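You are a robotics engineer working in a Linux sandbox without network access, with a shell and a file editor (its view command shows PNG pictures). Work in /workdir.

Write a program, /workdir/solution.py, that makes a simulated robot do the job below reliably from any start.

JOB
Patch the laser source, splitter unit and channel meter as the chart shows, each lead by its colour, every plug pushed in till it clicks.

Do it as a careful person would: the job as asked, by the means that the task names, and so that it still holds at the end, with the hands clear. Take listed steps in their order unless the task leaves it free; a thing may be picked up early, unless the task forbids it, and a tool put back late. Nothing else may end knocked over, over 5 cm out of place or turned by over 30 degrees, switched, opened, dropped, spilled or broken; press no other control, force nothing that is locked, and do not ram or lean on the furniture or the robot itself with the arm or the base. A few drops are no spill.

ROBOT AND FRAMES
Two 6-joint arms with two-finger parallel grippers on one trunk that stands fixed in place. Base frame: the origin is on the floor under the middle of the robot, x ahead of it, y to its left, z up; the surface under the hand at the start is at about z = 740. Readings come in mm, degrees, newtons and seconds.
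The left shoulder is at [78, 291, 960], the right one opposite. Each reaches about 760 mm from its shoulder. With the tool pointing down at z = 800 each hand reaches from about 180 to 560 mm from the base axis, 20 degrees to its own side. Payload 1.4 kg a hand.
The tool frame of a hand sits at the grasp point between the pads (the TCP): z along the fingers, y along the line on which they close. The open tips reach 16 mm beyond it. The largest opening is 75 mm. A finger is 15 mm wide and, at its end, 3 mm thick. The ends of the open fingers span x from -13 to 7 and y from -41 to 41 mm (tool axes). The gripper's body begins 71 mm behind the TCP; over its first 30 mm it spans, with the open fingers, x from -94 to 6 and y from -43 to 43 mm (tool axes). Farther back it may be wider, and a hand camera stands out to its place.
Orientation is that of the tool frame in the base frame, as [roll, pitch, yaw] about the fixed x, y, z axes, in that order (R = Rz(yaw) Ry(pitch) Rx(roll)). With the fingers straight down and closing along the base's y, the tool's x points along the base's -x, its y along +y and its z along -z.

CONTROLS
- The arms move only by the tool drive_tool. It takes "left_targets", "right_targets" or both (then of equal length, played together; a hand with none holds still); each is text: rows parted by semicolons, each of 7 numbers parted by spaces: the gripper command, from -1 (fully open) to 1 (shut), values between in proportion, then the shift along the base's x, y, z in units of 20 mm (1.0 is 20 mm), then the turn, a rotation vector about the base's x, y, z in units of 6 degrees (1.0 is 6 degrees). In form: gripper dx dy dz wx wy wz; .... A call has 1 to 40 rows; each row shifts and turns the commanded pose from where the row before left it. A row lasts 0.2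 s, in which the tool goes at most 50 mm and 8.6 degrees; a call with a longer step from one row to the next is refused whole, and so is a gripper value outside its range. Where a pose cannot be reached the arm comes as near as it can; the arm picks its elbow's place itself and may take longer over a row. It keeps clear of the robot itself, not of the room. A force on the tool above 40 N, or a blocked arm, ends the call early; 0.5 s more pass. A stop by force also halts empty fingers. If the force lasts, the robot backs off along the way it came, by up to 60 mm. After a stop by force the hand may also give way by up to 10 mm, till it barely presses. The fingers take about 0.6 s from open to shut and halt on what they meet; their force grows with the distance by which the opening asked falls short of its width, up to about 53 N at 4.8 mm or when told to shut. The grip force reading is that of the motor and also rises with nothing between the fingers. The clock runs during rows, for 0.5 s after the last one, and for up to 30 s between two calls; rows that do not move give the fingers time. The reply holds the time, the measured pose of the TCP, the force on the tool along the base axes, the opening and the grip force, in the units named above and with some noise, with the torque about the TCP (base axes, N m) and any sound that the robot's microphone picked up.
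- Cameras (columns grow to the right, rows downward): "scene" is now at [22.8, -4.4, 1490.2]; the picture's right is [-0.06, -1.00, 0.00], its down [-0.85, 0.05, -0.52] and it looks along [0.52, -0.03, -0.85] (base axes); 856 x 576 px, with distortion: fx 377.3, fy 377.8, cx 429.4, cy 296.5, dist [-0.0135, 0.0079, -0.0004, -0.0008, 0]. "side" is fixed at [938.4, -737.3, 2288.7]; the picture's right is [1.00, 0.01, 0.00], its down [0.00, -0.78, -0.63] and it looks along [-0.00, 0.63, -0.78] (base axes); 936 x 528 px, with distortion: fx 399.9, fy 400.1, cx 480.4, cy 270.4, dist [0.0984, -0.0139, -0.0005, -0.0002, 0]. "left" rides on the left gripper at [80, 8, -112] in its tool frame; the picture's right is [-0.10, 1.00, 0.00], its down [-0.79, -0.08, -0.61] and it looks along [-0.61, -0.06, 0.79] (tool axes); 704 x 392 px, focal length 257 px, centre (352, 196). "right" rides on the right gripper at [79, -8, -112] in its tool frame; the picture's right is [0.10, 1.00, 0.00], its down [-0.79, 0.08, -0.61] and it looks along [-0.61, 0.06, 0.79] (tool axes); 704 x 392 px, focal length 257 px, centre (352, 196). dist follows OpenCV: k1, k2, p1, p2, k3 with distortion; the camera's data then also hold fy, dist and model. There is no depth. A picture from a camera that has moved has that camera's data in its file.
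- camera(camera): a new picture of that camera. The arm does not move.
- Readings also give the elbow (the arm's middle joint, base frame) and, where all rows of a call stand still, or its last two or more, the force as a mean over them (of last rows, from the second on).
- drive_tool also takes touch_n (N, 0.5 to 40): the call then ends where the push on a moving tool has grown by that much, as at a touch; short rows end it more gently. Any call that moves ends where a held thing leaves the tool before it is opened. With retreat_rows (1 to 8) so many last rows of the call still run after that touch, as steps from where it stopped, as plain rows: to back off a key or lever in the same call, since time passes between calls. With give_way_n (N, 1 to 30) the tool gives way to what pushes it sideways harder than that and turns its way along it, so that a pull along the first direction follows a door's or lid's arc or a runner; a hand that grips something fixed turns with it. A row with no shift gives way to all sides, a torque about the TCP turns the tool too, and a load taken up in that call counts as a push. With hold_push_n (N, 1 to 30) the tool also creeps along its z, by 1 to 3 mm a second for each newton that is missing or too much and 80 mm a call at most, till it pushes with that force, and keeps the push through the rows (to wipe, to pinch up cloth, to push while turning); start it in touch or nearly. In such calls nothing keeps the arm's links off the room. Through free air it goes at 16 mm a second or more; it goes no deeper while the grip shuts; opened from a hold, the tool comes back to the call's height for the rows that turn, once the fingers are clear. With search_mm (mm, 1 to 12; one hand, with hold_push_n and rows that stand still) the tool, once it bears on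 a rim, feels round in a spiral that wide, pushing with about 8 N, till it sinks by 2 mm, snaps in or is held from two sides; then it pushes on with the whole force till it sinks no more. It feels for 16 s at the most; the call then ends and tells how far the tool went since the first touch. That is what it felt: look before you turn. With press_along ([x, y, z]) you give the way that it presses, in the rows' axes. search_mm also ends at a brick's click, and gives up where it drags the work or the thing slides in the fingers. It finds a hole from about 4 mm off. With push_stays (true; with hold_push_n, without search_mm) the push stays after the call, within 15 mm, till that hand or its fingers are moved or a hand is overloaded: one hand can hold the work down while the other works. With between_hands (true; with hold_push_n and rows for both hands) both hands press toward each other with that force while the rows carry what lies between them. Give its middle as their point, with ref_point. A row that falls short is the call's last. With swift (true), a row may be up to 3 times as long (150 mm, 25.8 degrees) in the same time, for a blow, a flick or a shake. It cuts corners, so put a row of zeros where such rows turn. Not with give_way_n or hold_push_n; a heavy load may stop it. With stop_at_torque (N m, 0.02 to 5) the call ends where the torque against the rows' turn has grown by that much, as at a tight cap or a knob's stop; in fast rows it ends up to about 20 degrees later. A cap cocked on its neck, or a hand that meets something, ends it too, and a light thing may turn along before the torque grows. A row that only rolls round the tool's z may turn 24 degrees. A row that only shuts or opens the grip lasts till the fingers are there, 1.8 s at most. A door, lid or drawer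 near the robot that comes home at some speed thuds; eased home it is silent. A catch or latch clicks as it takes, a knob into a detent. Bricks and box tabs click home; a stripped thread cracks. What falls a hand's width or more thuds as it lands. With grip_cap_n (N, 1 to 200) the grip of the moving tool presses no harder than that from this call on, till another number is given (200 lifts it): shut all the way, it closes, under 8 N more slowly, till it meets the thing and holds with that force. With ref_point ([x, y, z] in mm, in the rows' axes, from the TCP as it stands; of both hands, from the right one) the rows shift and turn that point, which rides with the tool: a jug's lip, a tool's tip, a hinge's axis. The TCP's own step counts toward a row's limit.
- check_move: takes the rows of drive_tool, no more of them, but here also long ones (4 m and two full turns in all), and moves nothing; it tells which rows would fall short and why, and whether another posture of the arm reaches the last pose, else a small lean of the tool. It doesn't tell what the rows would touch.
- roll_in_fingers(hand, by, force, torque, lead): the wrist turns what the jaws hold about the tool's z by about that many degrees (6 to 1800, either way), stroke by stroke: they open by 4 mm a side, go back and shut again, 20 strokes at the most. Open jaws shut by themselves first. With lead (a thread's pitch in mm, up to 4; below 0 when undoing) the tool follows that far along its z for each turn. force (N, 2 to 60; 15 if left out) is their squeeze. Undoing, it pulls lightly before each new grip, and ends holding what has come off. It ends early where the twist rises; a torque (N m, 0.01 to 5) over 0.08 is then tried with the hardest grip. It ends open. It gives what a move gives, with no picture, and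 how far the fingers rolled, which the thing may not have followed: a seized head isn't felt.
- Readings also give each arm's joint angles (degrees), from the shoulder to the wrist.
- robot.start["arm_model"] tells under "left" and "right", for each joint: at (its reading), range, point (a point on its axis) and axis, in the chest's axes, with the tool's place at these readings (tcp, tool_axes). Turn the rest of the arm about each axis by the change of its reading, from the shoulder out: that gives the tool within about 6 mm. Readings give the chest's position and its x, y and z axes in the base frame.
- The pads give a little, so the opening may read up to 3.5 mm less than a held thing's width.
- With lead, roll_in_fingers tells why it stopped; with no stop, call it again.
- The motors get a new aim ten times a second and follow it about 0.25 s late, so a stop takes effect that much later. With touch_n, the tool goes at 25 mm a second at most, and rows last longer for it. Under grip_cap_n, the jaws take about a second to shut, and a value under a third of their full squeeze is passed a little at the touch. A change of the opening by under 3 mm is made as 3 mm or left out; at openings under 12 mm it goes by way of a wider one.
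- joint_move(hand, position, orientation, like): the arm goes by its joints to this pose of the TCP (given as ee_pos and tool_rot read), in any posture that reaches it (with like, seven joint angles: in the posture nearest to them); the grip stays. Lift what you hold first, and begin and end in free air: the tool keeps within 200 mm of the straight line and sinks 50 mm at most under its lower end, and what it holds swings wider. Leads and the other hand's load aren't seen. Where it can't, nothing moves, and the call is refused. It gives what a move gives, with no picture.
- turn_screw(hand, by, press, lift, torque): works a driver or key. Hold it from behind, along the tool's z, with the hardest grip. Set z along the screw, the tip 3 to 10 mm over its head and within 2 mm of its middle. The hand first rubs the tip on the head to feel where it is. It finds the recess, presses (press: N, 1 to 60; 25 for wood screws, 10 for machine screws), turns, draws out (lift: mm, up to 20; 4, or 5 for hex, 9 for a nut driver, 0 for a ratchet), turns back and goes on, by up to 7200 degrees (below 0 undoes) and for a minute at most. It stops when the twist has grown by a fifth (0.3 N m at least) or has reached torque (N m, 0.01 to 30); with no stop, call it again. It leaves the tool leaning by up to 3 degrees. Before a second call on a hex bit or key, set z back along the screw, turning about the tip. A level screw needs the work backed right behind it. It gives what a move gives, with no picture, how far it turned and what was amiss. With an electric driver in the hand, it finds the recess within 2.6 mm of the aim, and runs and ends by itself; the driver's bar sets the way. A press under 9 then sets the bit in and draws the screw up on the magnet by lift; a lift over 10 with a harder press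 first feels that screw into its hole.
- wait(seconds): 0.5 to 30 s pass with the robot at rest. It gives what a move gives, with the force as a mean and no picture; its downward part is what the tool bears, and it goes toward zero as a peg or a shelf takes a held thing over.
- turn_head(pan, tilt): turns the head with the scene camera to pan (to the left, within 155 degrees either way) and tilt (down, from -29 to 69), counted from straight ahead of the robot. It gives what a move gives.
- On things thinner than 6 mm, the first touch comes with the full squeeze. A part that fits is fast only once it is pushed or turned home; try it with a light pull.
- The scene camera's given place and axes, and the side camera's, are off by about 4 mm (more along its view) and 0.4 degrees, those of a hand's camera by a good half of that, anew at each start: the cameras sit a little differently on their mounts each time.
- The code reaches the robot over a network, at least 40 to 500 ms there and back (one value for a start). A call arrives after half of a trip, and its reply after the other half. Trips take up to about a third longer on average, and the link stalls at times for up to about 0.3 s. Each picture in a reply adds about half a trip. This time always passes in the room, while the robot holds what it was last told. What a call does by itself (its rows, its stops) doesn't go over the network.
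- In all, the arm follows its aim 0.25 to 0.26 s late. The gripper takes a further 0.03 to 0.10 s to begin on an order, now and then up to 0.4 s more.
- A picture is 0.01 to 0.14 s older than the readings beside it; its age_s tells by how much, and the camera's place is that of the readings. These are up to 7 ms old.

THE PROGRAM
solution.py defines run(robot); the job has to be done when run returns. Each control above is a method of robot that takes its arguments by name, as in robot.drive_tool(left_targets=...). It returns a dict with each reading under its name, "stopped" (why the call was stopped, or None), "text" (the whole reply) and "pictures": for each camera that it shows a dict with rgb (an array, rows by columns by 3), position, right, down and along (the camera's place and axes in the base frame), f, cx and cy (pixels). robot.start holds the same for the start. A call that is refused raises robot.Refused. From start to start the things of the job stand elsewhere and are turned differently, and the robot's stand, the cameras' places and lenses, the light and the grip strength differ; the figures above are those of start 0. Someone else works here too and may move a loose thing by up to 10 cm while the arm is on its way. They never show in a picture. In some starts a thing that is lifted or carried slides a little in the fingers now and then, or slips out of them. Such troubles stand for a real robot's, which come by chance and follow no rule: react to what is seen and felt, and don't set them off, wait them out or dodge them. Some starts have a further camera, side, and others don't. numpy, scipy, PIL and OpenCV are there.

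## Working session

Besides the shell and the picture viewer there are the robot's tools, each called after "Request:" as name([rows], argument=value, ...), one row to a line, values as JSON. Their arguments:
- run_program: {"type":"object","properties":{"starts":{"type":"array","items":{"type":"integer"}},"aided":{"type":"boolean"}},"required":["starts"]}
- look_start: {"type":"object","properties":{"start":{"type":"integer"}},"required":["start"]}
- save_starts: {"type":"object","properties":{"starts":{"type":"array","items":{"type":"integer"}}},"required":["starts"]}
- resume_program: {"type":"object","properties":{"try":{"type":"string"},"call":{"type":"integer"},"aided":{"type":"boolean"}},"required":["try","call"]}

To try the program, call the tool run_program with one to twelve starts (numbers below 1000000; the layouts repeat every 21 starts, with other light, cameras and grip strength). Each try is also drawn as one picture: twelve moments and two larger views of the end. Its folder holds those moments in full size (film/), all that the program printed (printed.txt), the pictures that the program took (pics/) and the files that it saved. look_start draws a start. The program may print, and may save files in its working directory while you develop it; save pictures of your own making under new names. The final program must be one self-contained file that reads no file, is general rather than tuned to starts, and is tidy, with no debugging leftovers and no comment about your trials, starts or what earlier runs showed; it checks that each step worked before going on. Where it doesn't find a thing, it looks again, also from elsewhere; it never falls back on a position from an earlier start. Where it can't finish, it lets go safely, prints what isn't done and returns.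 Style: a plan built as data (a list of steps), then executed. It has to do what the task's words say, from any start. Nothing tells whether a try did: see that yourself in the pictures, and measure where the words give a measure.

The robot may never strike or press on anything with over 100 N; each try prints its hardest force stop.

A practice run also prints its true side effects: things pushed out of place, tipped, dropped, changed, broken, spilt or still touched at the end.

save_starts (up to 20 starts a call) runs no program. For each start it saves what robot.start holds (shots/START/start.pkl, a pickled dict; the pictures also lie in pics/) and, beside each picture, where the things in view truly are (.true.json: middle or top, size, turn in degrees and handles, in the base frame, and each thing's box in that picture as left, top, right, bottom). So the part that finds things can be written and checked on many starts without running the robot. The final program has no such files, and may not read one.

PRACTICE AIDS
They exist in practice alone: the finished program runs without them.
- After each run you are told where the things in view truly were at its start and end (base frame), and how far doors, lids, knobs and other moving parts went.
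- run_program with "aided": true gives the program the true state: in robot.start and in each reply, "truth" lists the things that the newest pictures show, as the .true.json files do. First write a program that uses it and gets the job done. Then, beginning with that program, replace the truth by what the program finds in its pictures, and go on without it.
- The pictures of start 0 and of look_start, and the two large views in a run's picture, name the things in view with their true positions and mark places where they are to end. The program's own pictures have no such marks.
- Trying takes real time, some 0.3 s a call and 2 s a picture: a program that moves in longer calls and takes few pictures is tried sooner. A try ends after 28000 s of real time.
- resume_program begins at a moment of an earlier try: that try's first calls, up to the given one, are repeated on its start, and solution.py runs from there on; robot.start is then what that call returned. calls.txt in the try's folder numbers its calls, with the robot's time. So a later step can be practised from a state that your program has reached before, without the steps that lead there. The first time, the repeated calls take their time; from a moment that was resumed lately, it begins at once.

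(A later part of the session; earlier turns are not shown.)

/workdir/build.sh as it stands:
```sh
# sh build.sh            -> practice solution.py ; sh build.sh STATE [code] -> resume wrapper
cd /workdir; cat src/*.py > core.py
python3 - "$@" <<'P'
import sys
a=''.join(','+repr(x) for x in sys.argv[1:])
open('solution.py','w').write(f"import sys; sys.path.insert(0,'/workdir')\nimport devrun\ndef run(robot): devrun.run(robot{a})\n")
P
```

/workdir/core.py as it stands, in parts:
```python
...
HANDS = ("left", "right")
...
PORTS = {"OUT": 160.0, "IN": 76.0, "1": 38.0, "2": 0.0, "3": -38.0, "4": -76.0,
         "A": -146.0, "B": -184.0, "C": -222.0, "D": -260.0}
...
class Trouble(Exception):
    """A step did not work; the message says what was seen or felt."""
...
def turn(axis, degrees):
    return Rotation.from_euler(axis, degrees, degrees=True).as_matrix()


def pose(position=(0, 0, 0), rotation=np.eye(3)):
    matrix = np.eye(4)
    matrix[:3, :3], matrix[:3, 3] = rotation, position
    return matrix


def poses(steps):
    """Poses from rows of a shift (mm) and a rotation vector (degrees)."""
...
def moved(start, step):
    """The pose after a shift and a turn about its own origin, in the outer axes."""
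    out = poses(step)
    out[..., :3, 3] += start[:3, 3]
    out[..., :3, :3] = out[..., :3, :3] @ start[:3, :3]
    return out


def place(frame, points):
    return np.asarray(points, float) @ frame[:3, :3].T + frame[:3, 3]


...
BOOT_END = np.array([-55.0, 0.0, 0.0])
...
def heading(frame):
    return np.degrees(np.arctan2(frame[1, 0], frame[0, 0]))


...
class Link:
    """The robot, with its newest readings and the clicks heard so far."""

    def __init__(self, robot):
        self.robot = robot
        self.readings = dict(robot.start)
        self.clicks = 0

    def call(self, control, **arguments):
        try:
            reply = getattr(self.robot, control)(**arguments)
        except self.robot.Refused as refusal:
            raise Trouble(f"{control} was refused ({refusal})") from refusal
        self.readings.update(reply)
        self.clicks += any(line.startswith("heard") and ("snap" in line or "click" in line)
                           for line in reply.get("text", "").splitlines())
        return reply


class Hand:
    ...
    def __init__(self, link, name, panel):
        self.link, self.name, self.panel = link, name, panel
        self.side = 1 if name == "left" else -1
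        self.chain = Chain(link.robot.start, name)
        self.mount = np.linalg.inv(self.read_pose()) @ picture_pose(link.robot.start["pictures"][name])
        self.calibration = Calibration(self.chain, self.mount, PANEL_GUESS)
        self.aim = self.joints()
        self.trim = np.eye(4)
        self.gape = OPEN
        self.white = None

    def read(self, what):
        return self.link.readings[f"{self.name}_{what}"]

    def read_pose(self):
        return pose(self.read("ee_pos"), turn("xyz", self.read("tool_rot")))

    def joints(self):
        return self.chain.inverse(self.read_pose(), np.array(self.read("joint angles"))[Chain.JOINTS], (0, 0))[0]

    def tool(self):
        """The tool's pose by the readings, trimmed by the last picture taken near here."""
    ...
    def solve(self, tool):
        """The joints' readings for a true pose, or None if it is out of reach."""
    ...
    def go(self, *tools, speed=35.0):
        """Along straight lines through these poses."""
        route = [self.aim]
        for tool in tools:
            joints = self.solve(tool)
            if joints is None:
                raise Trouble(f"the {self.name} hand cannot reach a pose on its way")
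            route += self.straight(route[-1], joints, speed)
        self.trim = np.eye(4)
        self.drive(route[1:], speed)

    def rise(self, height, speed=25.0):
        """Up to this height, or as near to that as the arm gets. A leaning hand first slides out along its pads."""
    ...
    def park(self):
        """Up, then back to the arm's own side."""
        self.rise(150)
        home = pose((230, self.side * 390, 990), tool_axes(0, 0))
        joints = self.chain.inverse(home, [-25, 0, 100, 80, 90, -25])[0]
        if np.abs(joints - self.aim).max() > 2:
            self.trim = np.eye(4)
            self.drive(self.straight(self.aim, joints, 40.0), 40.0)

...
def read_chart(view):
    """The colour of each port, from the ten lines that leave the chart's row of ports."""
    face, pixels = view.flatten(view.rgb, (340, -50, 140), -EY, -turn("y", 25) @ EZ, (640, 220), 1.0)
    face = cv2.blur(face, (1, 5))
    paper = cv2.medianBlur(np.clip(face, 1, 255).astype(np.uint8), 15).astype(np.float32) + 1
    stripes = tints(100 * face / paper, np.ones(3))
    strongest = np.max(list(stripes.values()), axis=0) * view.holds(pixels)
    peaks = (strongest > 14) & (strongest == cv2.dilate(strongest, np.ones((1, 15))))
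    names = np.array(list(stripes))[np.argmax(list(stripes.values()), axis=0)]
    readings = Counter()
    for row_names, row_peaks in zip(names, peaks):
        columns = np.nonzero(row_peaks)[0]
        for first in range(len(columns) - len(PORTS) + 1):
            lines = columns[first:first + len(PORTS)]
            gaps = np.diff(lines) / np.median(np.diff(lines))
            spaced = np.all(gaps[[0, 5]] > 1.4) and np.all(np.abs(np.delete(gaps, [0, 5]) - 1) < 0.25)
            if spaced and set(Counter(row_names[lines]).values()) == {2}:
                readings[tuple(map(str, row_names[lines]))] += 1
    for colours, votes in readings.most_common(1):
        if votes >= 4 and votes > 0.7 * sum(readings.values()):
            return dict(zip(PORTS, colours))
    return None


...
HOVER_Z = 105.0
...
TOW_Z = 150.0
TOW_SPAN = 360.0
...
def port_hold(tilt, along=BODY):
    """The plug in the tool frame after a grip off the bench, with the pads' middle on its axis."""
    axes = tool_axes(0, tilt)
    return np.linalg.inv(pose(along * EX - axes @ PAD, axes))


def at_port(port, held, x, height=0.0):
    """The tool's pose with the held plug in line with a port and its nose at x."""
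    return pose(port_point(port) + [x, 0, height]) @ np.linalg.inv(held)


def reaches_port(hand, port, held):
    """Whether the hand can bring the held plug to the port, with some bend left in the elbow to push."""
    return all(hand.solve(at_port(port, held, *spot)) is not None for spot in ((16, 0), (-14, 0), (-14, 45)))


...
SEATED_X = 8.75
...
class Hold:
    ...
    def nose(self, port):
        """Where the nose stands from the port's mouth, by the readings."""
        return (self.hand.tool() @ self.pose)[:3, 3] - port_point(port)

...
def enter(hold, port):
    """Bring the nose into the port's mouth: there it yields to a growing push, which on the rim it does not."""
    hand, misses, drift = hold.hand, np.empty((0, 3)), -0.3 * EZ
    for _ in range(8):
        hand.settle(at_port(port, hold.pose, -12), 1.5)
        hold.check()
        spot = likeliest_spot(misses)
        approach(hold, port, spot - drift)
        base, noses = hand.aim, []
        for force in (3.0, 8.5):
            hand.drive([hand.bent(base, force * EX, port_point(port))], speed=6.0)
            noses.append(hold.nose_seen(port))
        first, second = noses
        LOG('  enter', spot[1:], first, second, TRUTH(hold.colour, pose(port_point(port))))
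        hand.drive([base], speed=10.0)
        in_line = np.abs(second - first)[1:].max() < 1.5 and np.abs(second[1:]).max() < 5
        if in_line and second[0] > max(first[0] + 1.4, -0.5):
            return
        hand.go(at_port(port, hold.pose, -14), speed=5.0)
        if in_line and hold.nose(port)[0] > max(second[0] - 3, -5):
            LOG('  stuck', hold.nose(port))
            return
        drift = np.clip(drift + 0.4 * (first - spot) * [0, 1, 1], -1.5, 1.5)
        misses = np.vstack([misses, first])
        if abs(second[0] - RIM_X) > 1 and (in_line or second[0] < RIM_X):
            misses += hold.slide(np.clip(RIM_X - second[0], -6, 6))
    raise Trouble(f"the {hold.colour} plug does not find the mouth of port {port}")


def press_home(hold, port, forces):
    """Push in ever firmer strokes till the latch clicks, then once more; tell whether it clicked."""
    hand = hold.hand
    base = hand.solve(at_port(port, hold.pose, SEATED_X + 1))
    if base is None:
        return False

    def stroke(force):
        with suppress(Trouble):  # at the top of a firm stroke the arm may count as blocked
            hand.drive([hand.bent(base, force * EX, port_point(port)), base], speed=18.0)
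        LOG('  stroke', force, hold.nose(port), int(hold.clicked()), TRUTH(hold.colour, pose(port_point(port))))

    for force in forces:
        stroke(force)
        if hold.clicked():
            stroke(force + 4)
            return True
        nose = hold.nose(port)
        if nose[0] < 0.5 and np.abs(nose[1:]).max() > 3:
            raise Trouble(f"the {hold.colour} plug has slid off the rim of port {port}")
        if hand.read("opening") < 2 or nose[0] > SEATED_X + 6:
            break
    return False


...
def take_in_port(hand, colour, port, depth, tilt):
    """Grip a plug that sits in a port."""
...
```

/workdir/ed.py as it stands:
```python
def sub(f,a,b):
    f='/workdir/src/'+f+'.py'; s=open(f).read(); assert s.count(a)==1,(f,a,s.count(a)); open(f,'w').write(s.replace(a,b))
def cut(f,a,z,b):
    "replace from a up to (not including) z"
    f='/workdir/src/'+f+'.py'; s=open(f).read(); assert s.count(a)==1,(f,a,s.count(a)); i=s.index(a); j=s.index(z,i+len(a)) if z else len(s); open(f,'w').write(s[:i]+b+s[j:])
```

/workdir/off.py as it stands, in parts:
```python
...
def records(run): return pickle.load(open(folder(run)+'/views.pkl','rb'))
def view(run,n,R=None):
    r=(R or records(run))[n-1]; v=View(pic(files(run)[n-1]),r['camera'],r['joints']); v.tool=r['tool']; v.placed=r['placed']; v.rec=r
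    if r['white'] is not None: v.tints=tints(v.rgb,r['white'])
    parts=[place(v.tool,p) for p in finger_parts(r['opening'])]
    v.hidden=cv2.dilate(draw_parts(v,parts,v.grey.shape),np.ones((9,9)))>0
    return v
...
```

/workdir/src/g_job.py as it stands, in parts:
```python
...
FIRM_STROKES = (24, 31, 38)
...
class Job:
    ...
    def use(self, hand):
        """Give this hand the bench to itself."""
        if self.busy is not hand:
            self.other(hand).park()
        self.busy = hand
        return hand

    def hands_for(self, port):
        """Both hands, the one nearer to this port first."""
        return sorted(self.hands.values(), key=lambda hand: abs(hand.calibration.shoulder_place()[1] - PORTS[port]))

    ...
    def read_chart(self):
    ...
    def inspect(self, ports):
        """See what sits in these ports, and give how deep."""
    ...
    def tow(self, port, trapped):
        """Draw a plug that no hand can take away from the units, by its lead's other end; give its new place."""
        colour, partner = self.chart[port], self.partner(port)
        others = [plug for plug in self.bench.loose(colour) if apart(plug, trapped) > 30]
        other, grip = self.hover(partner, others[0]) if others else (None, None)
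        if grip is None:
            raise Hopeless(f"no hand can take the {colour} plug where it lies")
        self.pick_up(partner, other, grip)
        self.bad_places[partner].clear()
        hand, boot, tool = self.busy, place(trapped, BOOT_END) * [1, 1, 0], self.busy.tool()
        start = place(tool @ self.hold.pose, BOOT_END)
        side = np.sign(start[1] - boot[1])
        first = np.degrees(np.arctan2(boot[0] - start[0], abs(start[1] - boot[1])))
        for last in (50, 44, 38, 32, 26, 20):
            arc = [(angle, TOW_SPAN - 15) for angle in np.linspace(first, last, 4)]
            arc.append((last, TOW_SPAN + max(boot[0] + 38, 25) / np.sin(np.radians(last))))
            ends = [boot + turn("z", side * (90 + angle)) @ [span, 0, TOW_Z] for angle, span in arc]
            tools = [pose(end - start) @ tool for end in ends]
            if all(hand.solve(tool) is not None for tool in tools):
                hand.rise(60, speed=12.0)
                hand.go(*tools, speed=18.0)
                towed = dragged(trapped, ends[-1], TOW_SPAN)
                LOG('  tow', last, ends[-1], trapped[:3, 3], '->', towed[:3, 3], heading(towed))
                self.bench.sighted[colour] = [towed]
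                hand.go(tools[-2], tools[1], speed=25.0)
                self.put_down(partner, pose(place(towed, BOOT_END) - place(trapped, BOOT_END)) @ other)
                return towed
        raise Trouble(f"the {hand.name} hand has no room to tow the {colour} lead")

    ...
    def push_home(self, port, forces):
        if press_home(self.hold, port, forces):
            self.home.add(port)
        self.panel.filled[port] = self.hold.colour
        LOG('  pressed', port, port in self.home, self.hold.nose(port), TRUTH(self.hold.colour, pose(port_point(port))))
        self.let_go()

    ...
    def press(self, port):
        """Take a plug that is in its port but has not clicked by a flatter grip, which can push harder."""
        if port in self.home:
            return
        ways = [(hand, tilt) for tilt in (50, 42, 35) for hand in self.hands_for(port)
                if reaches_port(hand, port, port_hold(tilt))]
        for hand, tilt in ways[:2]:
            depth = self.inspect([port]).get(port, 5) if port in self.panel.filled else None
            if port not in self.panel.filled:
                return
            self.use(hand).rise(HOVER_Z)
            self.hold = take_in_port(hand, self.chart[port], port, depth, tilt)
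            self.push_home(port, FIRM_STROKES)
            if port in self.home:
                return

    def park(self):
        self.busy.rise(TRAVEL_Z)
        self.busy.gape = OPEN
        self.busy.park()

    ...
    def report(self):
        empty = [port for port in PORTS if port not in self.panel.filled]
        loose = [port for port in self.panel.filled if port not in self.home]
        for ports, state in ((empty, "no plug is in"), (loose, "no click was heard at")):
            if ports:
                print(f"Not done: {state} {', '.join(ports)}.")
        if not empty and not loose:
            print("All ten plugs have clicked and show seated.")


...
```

```bash
cd /workdir && python3 - <<'E'
from ed import *
sub('d_bench','peaks = (strongest > 14)','peaks = (strongest > 6)')
# resync
sub('c_hand','''    """The robot, with its newest readings and the clicks heard so far."""
''','''    """The robot, with its newest readings, the clicks heard so far, and the hands whose aim a stop has moved."""
''')
sub('c_hand','''        self.clicks = 0

    def call''','''        self.clicks = 0
        self.adrift = set()

    def call''')
sub('c_hand','''                self.aim = self.joints()
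                raise Trouble(f"the {self.name} arm stopped: {reply['stopped'] or short[0]}")
''','''                self.aim = self.joints()
                self.link.adrift = set(HANDS)
                raise Trouble(f"the {self.name} arm stopped: {reply['stopped'] or short[0]}")

    def renew_aim(self):
        """After a stop the aim is known only roughly; in free air, set it to where the arm stands."""
        if self.name in self.link.adrift:
            joints = self.joints()
            with suppress(Trouble):
                self.link.call("joint_move", hand=self.name, position=self.read("ee_pos"),
                               orientation=self.read("tool_rot"), like=self.read("joint angles"))
                LOG('   renew', self.name, (self.aim - joints).round(1), (self.joints() - joints).round(1))
                self.aim = joints
                self.link.adrift.remove(self.name)
''')
sub('c_hand','''        """Along straight lines through these poses."""
''','''        """Along straight lines through these poses."""
        self.renew_aim()
''')
sub('c_hand','''        self.rise(150)
        home''','''        self.rise(150)
        self.renew_aim()
        home''')
# enter
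cut('f_work','''        if in_line and second[0] > max(first[0] + 1.4, -0.5):''','''        drift = np.clip(''','''        if in_line and second[0] > max(first[0] + 0.9, -0.5):
            return
        hand.go(at_port(port, hold.pose, -14), speed=5.0)
''')
sub('f_work','''        nose = hold.nose(port)
        if nose[0] < 0.5 and np.abs(nose[1:]).max() > 3:
''','''        nose = hold.nose(port)
        if np.abs(nose[1:]).max() > (3 if nose[0] < 2 else 5):
''')
# seen seated
cut('g_job','''        """Take a plug that is in its port but has not clicked''','''    def park(self):''','''        """Take a plug that is in its port but not home by a flatter grip, which can push harder."""
        if port in self.home or port not in self.panel.filled:
            return
        ways = [(hand, tilt) for tilt in (50, 42, 35) for hand in self.hands_for(port)
                if reaches_port(hand, port, port_hold(tilt))]
        depth = self.inspect([port]).get(port, 5)
        for hand, tilt in ways[:2]:
            if port in self.home or port not in self.panel.filled:
                return
            self.use(hand).rise(HOVER_Z)
            self.hold = take_in_port(hand, self.chart[port], port, depth, tilt)
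            self.push_home(port, FIRM_STROKES)
            if port not in self.home:
                depth = self.inspect([port]).get(port, 5)
                if depth > SEATED_X - 1.2:
                    self.home.add(port)

''')
sub('g_job','(loose, "no click was heard at")','(loose, "the plug is not home in")')
sub('g_job','"All ten plugs have clicked and show seated."','"All ten plugs are home."')
# tow
cut('g_job','''        hand, boot, tool = self.busy, place(trapped''','''                hand.rise(60, speed=12.0)''','''        hand, boot = self.busy, place(trapped, BOOT_END) * [1, 1, 0]
        start = place(other, BOOT_END)
        side = np.sign(start[1] - boot[1])
        first = np.degrees(np.arctan2(boot[0] - start[0], abs(start[1] - boot[1])))
        for last, swing in product((50, 44, 38, 32, 26, 20), (0.4, 0.7, 1)):
            arc = [(angle, TOW_SPAN - 15) for angle in np.linspace(first, last, 4)]
            arc.append((last, TOW_SPAN + max(boot[0] + 38, 25) / np.sin(np.radians(last))))
            ends = [boot + turn("z", side * (90 + angle)) @ [span, 0, height]
                    for (angle, span), height in zip(arc, (70, 120, TOW_Z, TOW_Z, TOW_Z))]
            yaws = heading(other) - (heading(other) + grip.skew) * swing * np.array([0.4, 0.7, 1, 1, 1])
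            tools = [pose(end, turn("z", yaw)) @ np.linalg.inv(self.hold.pose @ pose(BOOT_END))
                     for end, yaw in zip(ends, yaws)]
            if all(hand.solve(tool) is not None for tool in tools):
''')
E
sh build.sh; sed -n '/def tow/,/def put_down/p' src/g_job.py; cat > t_chart.py <<'E'
from off import *
import re
want=dict(zip(PORTS,'yellow yellow blue orange green red orange red blue green'.split()))
for run in sorted(glob.glob('runs/03[0-9]*')+glob.glob('runs/04[45]*')):
    if not os.path.exists(run+'/views.pkl'): continue
    R=records(run); out=[]
    for r in R[:22]:
        if r['camera'][2,3]>225 and r['camera'][2,2]>-0.6 and r['white'] is not None:
            c=read_chart(view(run,r['n'],R)); out.append((r['n'],c if c is None else c==want))
    if out: print(run,out)
E
python3 t_chart.py
```

```text
    def tow(self, port, trapped):
        """Draw a plug that no hand can take away from the units, by its lead's other end; give its new place."""
        colour, partner = self.chart[port], self.partner(port)
        others = [plug for plug in self.bench.loose(colour) if apart(plug, trapped) > 30]
        other, grip = self.hover(partner, others[0]) if others else (None, None)
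        if grip is None:
            raise Hopeless(f"no hand can take the {colour} plug where it lies")
        self.pick_up(partner, other, grip)
        self.bad_places[partner].clear()
        hand, boot = self.busy, place(trapped, BOOT_END) * [1, 1, 0]
        start = place(other, BOOT_END)
        side = np.sign(start[1] - boot[1])
        first = np.degrees(np.arctan2(boot[0] - start[0], abs(start[1] - boot[1])))
        for last, swing in product((50, 44, 38, 32, 26, 20), (0.4, 0.7, 1)):
            arc = [(angle, TOW_SPAN - 15) for angle in np.linspace(first, last, 4)]
            arc.append((last, TOW_SPAN + max(boot[0] + 38, 25) / np.sin(np.radians(last))))
            ends = [boot + turn("z", side * (90 + angle)) @ [span, 0, height]
                    for (angle, span), height in zip(arc, (70, 120, TOW_Z, TOW_Z, TOW_Z))]
            yaws = heading(other) - (heading(other) + grip.skew) * swing * np.array([0.4, 0.7, 1, 1, 1])
            tools = [pose(end, turn("z", yaw)) @ np.linalg.inv(self.hold.pose @ pose(BOOT_END))
                     for end, yaw in zip(ends, yaws)]
            if all(hand.solve(tool) is not None for tool in tools):
                hand.rise(60, speed=12.0)
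                hand.go(*tools, speed=18.0)
                towed = dragged(trapped, ends[-1], TOW_SPAN)
                LOG('  tow', last, ends[-1], trapped[:3, 3], '->', towed[:3, 3], heading(towed))
                self.bench.sighted[colour] = [towed]
                hand.go(tools[-2], tools[1], speed=25.0)
                self.put_down(partner, pose(place(towed, BOOT_END) - place(trapped, BOOT_END)) @ other)
                return towed
        raise Trouble(f"the {hand.name} hand has no room to tow the {colour} lead")

    def put_down(self, port, near=None):
runs/030_start0 [(9, True)]
runs/030_start4 [(8, True)]
runs/031_start0 [(9, True)]
runs/031_start10 [(9, True)]
runs/032_start10 [(9, True)]
runs/032_start7 [(9, True)]
runs/044_start10 [(9, True)]
runs/044_start13 [(9, True)]
runs/044_start5 [(9, True)]
runs/044_start8 [(9, True)]
runs/045_start11 [(9, True)]
runs/045_start12 [(9, True)]
runs/045_start2 [(9, True)]
runs/045_start20 [(9, True), (10, True), (19, True)]
runs/045_start3 [(9, True)]
runs/045_start7 [(9, True)]
```

```bash
cd /workdir && ls && wc -l src/*.py
```

```text
__pycache__
build.sh
core.py
dev.py
devlog.py
devrun.py
devtail.txt
ed.py
errfit.py
ex
exp_common.py
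final.sh
lab.py
lg.sh
lg2.sh
lg3.sh
lg4.sh
meas.py
mont.py
off.py
org_raw.pkl
ortho.py
pics
runs
sfm.py
sfm2.py
shots
solution.py
src
src_bak1
src_bak2
src_bak3
start0
t_ba.py
t_bent.py
t_cal.py
t_chart.py
t_depth.py
t_dims.py
t_ent.py
t_ext.py
t_f2.py
t_fing.py
t_fs.py
t_give.py
t_hand.py
t_hold.py
t_hue.py
t_ih.py
t_j.py
t_lay.py
t_lean.py
t_meet.py
t_meet2.py
t_org.py
t_plan.py
t_pnp.py
t_pnp2.py
t_pnp3.py
t_reach.py
t_reach2.py
t_reach3.py
t_replay.py
t_res.py
t_roll.py
t_side.py
t_top.py
t_tow.py
t_v.py
t_wall.py
t_z.py
v
  212 src/a_geometry.py
  273 src/b_panel.py
  189 src/bb_plug.py
  275 src/c_hand.py
  166 src/d_bench.py
  142 src/e_grip.py
  299 src/f_work.py
  492 src/g_job.py
 2048 total
```

```bash
cd /workdir && cat src/a_geometry.py src/c_hand.py
```

```text
"""Patch the laser source, splitter unit and channel meter as the chart shows.

All work is done in the panel frame: its origin lies on the bench under the mouth of
splitter port 2, x points into the units, y to the left and z up (mm). The arms' readings
are off by millimetres and degrees, so each arm first learns its own errors from pictures
of the ports, and goes on learning from every later picture of them.
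"""
import copy
from collections import Counter, namedtuple
from contextlib import suppress
from functools import lru_cache
from itertools import product

import cv2
import numpy as np
from scipy.spatial.transform import Rotation

HANDS = ("left", "right")

# The units: the ports along their row, and where the faces lie.
PORTS = {"OUT": 160.0, "IN": 76.0, "1": 38.0, "2": 0.0, "3": -38.0, "4": -76.0,
         "A": -146.0, "B": -184.0, "C": -222.0, "D": -260.0}
PORT_Z = 41.5
MOUTH = (10.8, 9.4)
FRONT_X = 14.2
TOP_Z = 77.5
LABEL_Z = 62.0
EX, EY, EZ = np.eye(3)
PANEL_GUESS = np.array([500.0, 0.0, 740.0])
# Straight edges: a point, the way along, the way across, and whether it gets brighter across.
EDGES = ([((FRONT_X, y, 73.45), EY, EZ, 1) for y in (57, 19, -19, -57, -165, -203, -241)]
         + [((FRONT_X, y, 6.9), EY, EZ, 1) for y in (76, 57, 19, -19, -57, -76)]
         + [((210.0, y, TOP_Z), EY, EX, 1) for y in (-140, -170, -200)])


class Trouble(Exception):
    """A step did not work; the message says what was seen or felt."""


class Hopeless(Trouble):
    """Trying the step again at once would change nothing."""


# ---------------------------------------------------------------- poses

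def turn(axis, degrees):
    return Rotation.from_euler(axis, degrees, degrees=True).as_matrix()


def pose(position=(0, 0, 0), rotation=np.eye(3)):
    matrix = np.eye(4)
    matrix[:3, :3], matrix[:3, 3] = rotation, position
    return matrix


def poses(steps):
    """Poses from rows of a shift (mm) and a rotation vector (degrees)."""
    steps = np.asarray(steps, float)
    flat = steps.reshape(-1, 6)
    out = np.tile(np.eye(4), (len(flat), 1, 1))
    out[:, :3, :3] = Rotation.from_rotvec(flat[:, 3:], degrees=True).as_matrix()
    out[:, :3, 3] = flat[:, :3]
    return out.reshape(steps.shape[:-1] + (4, 4))


def gap(start, end):
    """The shift and the rotation vector from one pose to another, in the outer axes."""
    rotation = end[..., :3, :3] @ np.swapaxes(start[..., :3, :3], -1, -2)
    vector = Rotation.from_matrix(rotation.reshape(-1, 3, 3)).as_rotvec(degrees=True)
    shift = end[..., :3, 3] - start[..., :3, 3]
    return np.concatenate([shift, vector.reshape(shift.shape)], -1)


def moved(start, step):
    """The pose after a shift and a turn about its own origin, in the outer axes."""
    out = poses(step)
    out[..., :3, 3] += start[:3, 3]
    out[..., :3, :3] = out[..., :3, :3] @ start[:3, :3]
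    return out


def place(frame, points):
    return np.asarray(points, float) @ frame[:3, :3].T + frame[:3, 3]


def tool_axes(yaw, tilt):
    """Fingers down, then leant by tilt toward the heading yaw, with the camera behind them."""
    return turn("z", yaw) @ turn("y", -tilt) @ np.diag([-1.0, 1.0, -1.0])


def wrapped(degrees):
    return (degrees + 180.0) % 360.0 - 180.0


class Chain:
    """The joints of one arm as its readings have them."""
    JOINTS = [0, 1, 3, 4, 5, 6]
    MARGINS = np.array([[6, 6, 40, 6, 6, 6], [6] * 6])  # the readings are poor with a nearly straight elbow

    def __init__(self, start, hand):
        model = start["arm_model"][hand]
        chest = pose(start["chest position"], np.transpose(start["chest axes"]))
        self.at = np.array(model["at"])[self.JOINTS]
        self.low, self.high = np.array(model["range"])[self.JOINTS].T
        self.points = place(chest, np.array(model["point"])[self.JOINTS])
        axes = np.array(model["axis"])[self.JOINTS] @ chest[:3, :3].T
        self.axes = axes / np.linalg.norm(axes, axis=1, keepdims=True)
        self.cross = np.array([np.cross(np.eye(3), axis) for axis in self.axes])
        rotation = Rotation.from_matrix(np.transpose(model["tool_axes"])).as_matrix()
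        self.tool = chest @ pose(model["tcp"], rotation)

    def forward(self, joints):
        angle = np.radians(joints - self.at)[..., None, None]
        rotation = np.eye(3) + np.sin(angle) * self.cross + (1 - np.cos(angle)) * (self.cross @ self.cross)
        links = np.zeros(rotation.shape[:-2] + (4, 4))
        links[..., :3, :3], links[..., 3, 3] = rotation, 1.0
        links[..., :3, 3] = self.points - (rotation @ self.points[..., None])[..., 0]
        out = self.tool
        for joint in range(5, -1, -1):
            out = links[..., joint, :, :] @ out
        return out

    def jacobian(self, joints):
        """How the tool shifts and turns for a degree of each joint (6 x 6)."""
        tools = self.forward(joints + np.vstack([np.zeros(6), 0.01 * np.eye(6)]))
        return gap(tools[0], tools[1:]).T / 0.01

    def inverse(self, target, guess, margins=MARGINS):
        """The joints, clear of their stops, that bring the tool nearest to the target, and by how much it misses."""
        joints, weight = np.array(guess, float), np.array([1, 1, 1, 3, 3, 3.0])
        low, high = self.low + margins[0], self.high - margins[1]
        for _ in range(25):
            miss = gap(self.forward(joints), target) * weight
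            slope = self.jacobian(joints) * weight[:, None]
            pull = slope.T @ miss
            slope[:, ((joints <= low) & (pull < 0)) | ((joints >= high) & (pull > 0))] = 0
            step = np.linalg.solve(slope.T @ slope + 0.02 * np.eye(6), slope.T @ miss)
            if np.abs(step).max() < 0.001:
                break
            joints = np.clip(joints + step / max(1.0, np.abs(step).max() / 25), low, high)
        return joints, np.abs(miss).max()


# ---------------------------------------------------------------- pictures

class View:
    """A hand camera's picture with the camera's pose in the panel frame."""

    def __init__(self, picture, camera, joints=None):
        self.rgb = np.asarray(picture["rgb"], np.float32)
        self.grey = cv2.cvtColor(self.rgb, cv2.COLOR_RGB2GRAY)
        self.focal = picture["f"]
        self.centre = np.array([picture["cx"], picture["cy"]]) - 0.5
        self.camera, self.joints = camera, joints
        self.tool = self.tints = self.hidden = None
        self.placed = False

    def without_pixels(self):
        bare = copy.copy(self)
        bare.rgb = bare.grey = bare.tints = bare.hidden = None
        return bare

    def project(self, points, camera=None):
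        camera = self.camera if camera is None else camera
        local = (np.asarray(points, float) - camera[..., None, :3, 3]) @ camera[..., :3, :3]
        return local[..., :2] / np.maximum(local[..., 2:], 1.0) * self.focal + self.centre

    def pixel(self, point):
        return self.project([point])[0]

    def rays(self, pixels):
        flat = (np.asarray(pixels, float) - self.centre) / self.focal
        return np.concatenate([flat, np.ones_like(flat[..., :1])], -1) @ self.camera[:3, :3].T

    def at_height(self, pixels, height):
        rays = self.rays(pixels)
        return self.camera[:3, 3] + rays * (height - self.camera[2, 3]) / np.minimum(rays[..., 2:], -1e-3)

    def holds(self, pixels, margin=2):
        size = np.array(self.grey.shape[::-1])
        return np.all((pixels >= margin) & (pixels <= size - 1 - margin), axis=-1)

    def shows(self, pixels):
        """Which of these pixels lie in the picture and are not hidden by the hand itself."""
        held = self.holds(pixels)
        columns, rows = np.moveaxis(np.round(pixels).astype(int) * held[..., None], -1, 0)
        return held & ~self.hidden[rows, columns]

    def sample(self, image, pixels):
        pixels = pixels.astype(np.float32)
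        return cv2.remap(image, pixels[..., 0], pixels[..., 1], cv2.INTER_CUBIC)

    def flatten(self, image, middle, right, down, size, step):
        """A flat piece of the world as seen straight on, and the pixels that it came from."""
        columns, rows = ((np.arange(n) - (n - 1) / 2) * step for n in size)
        points = np.asarray(middle, float) + columns[None, :, None] * right + rows[:, None, None] * down
        pixels = self.project(points)
        return self.sample(image, pixels), pixels


def picture_pose(picture):
    axes = np.transpose([picture[name] for name in ("right", "down", "along")])
    return pose(picture["position"], Rotation.from_matrix(axes).as_matrix())


def vertex(before, peak, after):
    """Where the top of a parabola through three neighbouring values lies."""
    return 0.5 * (before - after) / min(before - 2 * peak + after, -1e-9)


def port_point(name):
    return np.array([0.0, PORTS[name], PORT_Z])


# ---------------------------------------------------------------- a hand

FINGERTIP = np.array([4.6, 39.4, 15.0])
OPEN = 75.0
SHUT = 0.0
STIFFNESS = np.radians([80.0, 80.0, 80.0, 10.0, 10.0, 10.0])  # N m for a degree of each joint
UNITS = ([[(FRONT_X, -285, -50), (212, 200, TOP_Z)]]
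         + [[(0, y - 9, PORT_Z - 8), (20, y + 9, PORT_Z + 8)] for y in PORTS.values()])
# The front edge of the plate that carries the arms (x, lowest z, highest z; base frame), and the hand as balls.
PLATE = (155.0, 795.0, 860.0)
HAND_BALLS = np.array([(0, 0, -10, 35), (86, 0, -120, 30), (40, 0, -124, 20), (0, 0, -124, 20), (-90, 35, -70, 20),
                       (-90, -35, -70, 20), (-45, 0, -100, 42), (-45, 0, -170, 45), (-45, 0, -240, 50)], float)


def corners(xs, ys, zs):
    return np.array([(x, y, z) for x in xs for y in ys for z in zs], float)


def finger_parts(gape):
    """The two fingers and the rack that carries them, as convex parts in the tool frame."""
    finger = np.vstack([corners((-11, 6), (gape / 2, gape / 2 + 3), (16,)),
                        corners((-42, 6), (gape / 2, gape / 2 + 27), (-55,))])
    return [finger, finger * [1, -1, 1], corners((-100, 6), (-45, 45), (-55, -82))]


@lru_cache(maxsize=None)
def hand_points(gape):
    """Points all over the hand, its wrist and its camera, in the tool frame."""
    parts = finger_parts(gape) + [corners((-74, -16), (-29, 29), (-82, -200)),
                                  corners((-85, -5), (-40, 40), (-200, -260)),
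                                  corners((-16, 72), (-12, 12), (-119, -128)),
                                  corners((72, 100), (-30, 30), (-105, -135))]
    shares = np.array(list(product(np.linspace(0, 1, 13), repeat=3)))
    shares = shares[((shares == 0) | (shares == 1)).any(1)]
    weights = np.array([np.prod(np.where(corner, shares, 1 - shares), axis=1) for corner in product((0, 1), repeat=3)])
    return np.vstack([weights.T @ part for part in parts])


def up_the_pads(tool):
    """The steepest way along the pads' faces, scaled to gain a millimetre of height."""
    way = EZ - tool[2, 1] * tool[:3, 1]
    return way / way[2]


def fingertip_pixel(view, light, point):
    """Where the dark tip of a finger ends in a picture with a pale ground."""
    column, row = np.round(view.pixel(point)).astype(int)
    window = light[row - 14:row + 20, column - 16:column + 17]
    dark, pale = np.percentile(window[-6:], 20), np.median(window[:4])
    cover = np.clip((0.85 * pale + 0.15 * dark - window) / max(0.7 * (pale - dark), 1.0), 0, 1)
    count, parts = cv2.connectedComponents((cover > 0.5).astype(np.uint8))
    if count < 2 or pale < dark + 30 or not parts[-3:].any():
        return None
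    finger = parts == 1 + np.argmax(np.bincount(parts[-3:].ravel())[1:])
    cover *= cv2.dilate(finger.astype(np.uint8), np.ones((3, 3)))
    rows = np.arange(len(cover))
    end = np.interp(10, np.cumsum(cover.sum(1)), rows + 0.5)
    widths = (np.clip(end - rows + 1.5, 0, 1)[:, None] * cover).sum(0)
    return np.array([column - 16 + widths @ np.arange(len(widths)) / widths.sum(), row - 14 + end])


class Link:
    """The robot, with its newest readings, the clicks heard so far, and the hands whose aim a stop has moved."""

    def __init__(self, robot):
        self.robot = robot
        self.readings = dict(robot.start)
        self.clicks = 0
        self.adrift = set()

    def call(self, control, **arguments):
        try:
            reply = getattr(self.robot, control)(**arguments)
        except self.robot.Refused as refusal:
            raise Trouble(f"{control} was refused ({refusal})") from refusal
        self.readings.update(reply)
        self.clicks += any(line.startswith("heard") and ("snap" in line or "click" in line)
                           for line in reply.get("text", "").splitlines())
        return reply


class Hand:
    """One arm with its gripper and camera. Poses are true ones, in the panel frame."""

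    def __init__(self, link, name, panel):
        self.link, self.name, self.panel = link, name, panel
        self.side = 1 if name == "left" else -1
        self.chain = Chain(link.robot.start, name)
        self.mount = np.linalg.inv(self.read_pose()) @ picture_pose(link.robot.start["pictures"][name])
        self.calibration = Calibration(self.chain, self.mount, PANEL_GUESS)
        self.aim = self.joints()
        self.trim = np.eye(4)
        self.gape = OPEN
        self.white = None

    def read(self, what):
        return self.link.readings[f"{self.name}_{what}"]

    def read_pose(self):
        return pose(self.read("ee_pos"), turn("xyz", self.read("tool_rot")))

    def joints(self):
        return self.chain.inverse(self.read_pose(), np.array(self.read("joint angles"))[Chain.JOINTS], (0, 0))[0]

    def tool(self):
        """The tool's pose by the readings, trimmed by the last picture taken near here."""
        return self.trim @ self.calibration.tool(self.joints())

    def look(self, loaded=False):
        """A new picture, placed by the panel's marks where it shows enough of them."""
        picture = self.link.call("camera", camera=self.name)["pictures"][self.name]
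        joints = self.joints()
        camera, covariance = self.calibration.expect(joints)
        view = View(picture, camera, joints)
        sightings = self.panel.locate(view, covariance * (16 if loaded else 1)) if self.calibration.views else None
        view.placed = sightings is not None
        if view.placed and not loaded:
            self.calibration.learn(view, sightings)
            self.trim = view.camera @ np.linalg.inv(self.calibration.camera(joints)[0])
        elif not view.placed:
            view.camera = self.trim @ camera
        view.tool = view.camera @ np.linalg.inv(self.calibration.seat())
        if self.white is not None:
            view.tints = tints(view.rgb, self.white)
        parts = [place(view.tool, part) for part in finger_parts(self.read("opening"))]
        view.hidden = cv2.dilate(draw_parts(view, parts, view.grey.shape), np.ones((9, 9))) > 0
        return view

    def solve(self, tool):
        """The joints' readings for a true pose, or None if it is out of reach."""
        way = tool[:3, 3] - self.calibration.shoulder_place()
        swing = -self.side * np.degrees(np.arctan2(way[1], way[0]))
        roll = wrapped(swing + self.side * np.degrees(np.arctan2(-tool[0, 1], tool[1, 1])))
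        guess = np.clip([swing, 30, 100, 45, 90, roll], self.chain.low, self.chain.high)
        joints, miss = self.calibration.joints_for(tool, guess)
        x, _, z = place(self.chain.forward(joints), HAND_BALLS[:, :3]).T
        clear = np.hypot(np.maximum(x - PLATE[0], 0), z - np.clip(z, *PLATE[1:])) > HAND_BALLS[:, 3]
        return joints if miss < 1 and clear.all() else None

    def drive(self, route, speed=30.0, rest=0):
        """Command these joints one after another, at so many mm a row, then stand still for some rows."""
        track = [self.aim]
        for joints in route:
            tools = self.chain.forward(np.linspace(track[-1], joints, 7))
            shift, swing = np.linalg.norm(gap(tools[:-1], tools[1:]).reshape(6, 2, 3), axis=2).max(0)
            count = int(max(6 * shift / speed, 6 * swing / 7.0, np.abs(joints - track[-1]).max() / 8.0)) + 1
            track += list(np.linspace(track[-1], joints, count + 1)[1:])
        track += track[-1:] * rest
        tools = self.chain.forward(np.array(track))
        steps = gap(tools[:-1], tools[1:]) / [20, 20, 20, 6, 6, 6]
        for first in range(0, len(steps), 40):
            rows = ";".join(" ".join(f"{value:.4f}" for value in (1 - 2 * self.gape / OPEN, *step))
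                            for step in steps[first:first + 40])
            reply = self.link.call("drive_tool", **{f"{self.name}_targets": rows})
            self.aim = track[min(first + 40, len(steps))]
            short = [key for key in reply if "out of reach" in key]
            LOG('   drive', [reply[key] for key in short]) if short else None
            if reply["stopped"] or short:
                self.aim = self.joints()
                self.link.adrift = set(HANDS)
                raise Trouble(f"the {self.name} arm stopped: {reply['stopped'] or short[0]}")

    def renew_aim(self):
        """After a stop the aim is known only roughly; in free air, set it to where the arm stands."""
        if self.name in self.link.adrift:
            joints = self.joints()
            with suppress(Trouble):
                self.link.call("joint_move", hand=self.name, position=self.read("ee_pos"),
                               orientation=self.read("tool_rot"), like=self.read("joint angles"))
                LOG('   renew', self.name, (self.aim - joints).round(1), (self.joints() - joints).round(1))
                self.aim = joints
                self.link.adrift.remove(self.name)

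    def straight(self, start, end, speed):
        """Joints from start to end that keep the TCP on a straight line."""
        first, last = self.chain.forward(np.array([start, end]))[:, :3, 3]
        count = int(np.linalg.norm(last - first) / (0.9 * speed)) + 1
        route = np.linspace(start, end, count + 1)[1:]
        spots = np.linspace(first, last, count + 1)[1:]
        return [self.chain.inverse(pose(spot, self.chain.forward(joints)[:3, :3]), joints)[0]
                for joints, spot in zip(route, spots)]

    def go(self, *tools, speed=35.0):
        """Along straight lines through these poses."""
        self.renew_aim()
        route = [self.aim]
        for tool in tools:
            joints = self.solve(tool)
            if joints is None:
                raise Trouble(f"the {self.name} hand cannot reach a pose on its way")
            route += self.straight(route[-1], joints, speed)
        self.trim = np.eye(4)
        self.drive(route[1:], speed)

    def rise(self, height, speed=25.0):
        """Up to this height, or as near to that as the arm gets. A leaning hand first slides out along its pads."""
        here, tool = self.tool(), self.chain.forward(self.aim)
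        if here[2, 3] > height - 5:
            return
        slide = np.clip(min(height, 60) - here[2, 3], 0, 45) * up_the_pads(here)
        route = [self.aim]
        for shift in (slide, slide * [1, 1, 0] + (height - here[2, 3]) * EZ):
            route += self.straight(route[-1], self.chain.inverse(pose(shift) @ tool, route[-1])[0], speed)
        try:
            self.drive(route[1:], speed)
        except Trouble:
            if self.tool()[2, 3] < min(height - 15, TOP_Z + 15) or self.gape == SHUT and self.read("opening") < 2:
                raise

    def joint_step(self, step):
        """The change of the joints that shifts and turns the tool by this small step."""
        return np.linalg.solve(self.calibration.jacobian(self.joints()), step)

    def nudge(self, step, speed=3.0):
        self.drive([self.aim + self.joint_step(step)], speed)

    def settle(self, tool, tolerance=1.0):
        """Work off what the joints' friction leaves between the tool and this pose."""
        for _ in range(4):
            step = gap(self.tool(), tool)
            if np.abs(step).max() < tolerance:
                break
            self.nudge(0.7 * step, speed=6.0)

    def lag(self):
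        """How far the tool stands above the place that it was told."""
        return np.diff(self.chain.forward(np.array([self.aim, self.joints()]))[:, 2, 3])[0]

    def touch_down(self, distance):
        """Sink till something under the hand bears it lightly, which should be after this distance."""
        free = self.lag()
        for step in (distance + 3, 3, 3, 3, 3):
            self.nudge([0, 0, -step, 0, 0, 0], speed=4.0)
            if self.lag() > free + 3:
                return
        raise Trouble(f"the {self.name} hand does not feel the bench")

    def bent(self, joints, force, point):
        """These joints, overdriven by as much as they give when the hand presses with this force at this point."""
        load = np.concatenate([np.degrees(force), np.cross(point - self.calibration.tool(joints)[:3, 3], force)])
        return joints + self.calibration.jacobian(joints).T @ load / 1000 / STIFFNESS

    def set_gape(self, gape):
        self.gape = gape
        self.drive([], rest=4)

    def release(self):
        if self.gape == SHUT:
            self.set_gape(self.read("opening") + 11)

    def back_off(self):
        """Let go, and draw back along the fingers."""
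        self.release()
        self.nudge([*(-45 * self.tool()[:3, 2]), 0, 0, 0], speed=10.0)

    def park(self):
        """Up, then back to the arm's own side."""
        self.rise(150)
        self.renew_aim()
        home = pose((230, self.side * 390, 990), tool_axes(0, 0))
        joints = self.chain.inverse(home, [-25, 0, 100, 80, 90, -25])[0]
        if np.abs(joints - self.aim).max() > 2:
            self.trim = np.eye(4)
            self.drive(self.straight(self.aim, joints, 40.0), 40.0)

    def pose_to_see(self, camera, target, row=90):
        """The tool's pose that puts the camera here and the target on this row of its picture."""
        way = np.subtract(target, camera)
        seat = self.calibration.seat()
        ray = seat[:3, :3] @ [0, (row - 196) / 257, 1]
        tilt = np.degrees(np.arctan2(np.hypot(*way[:2]), -way[2]) - np.arctan2(-ray[0], ray[2]))
        axes = tool_axes(np.degrees(np.arctan2(way[1], way[0])), tilt)
        return pose(camera - axes @ seat[:3, 3], axes)
```

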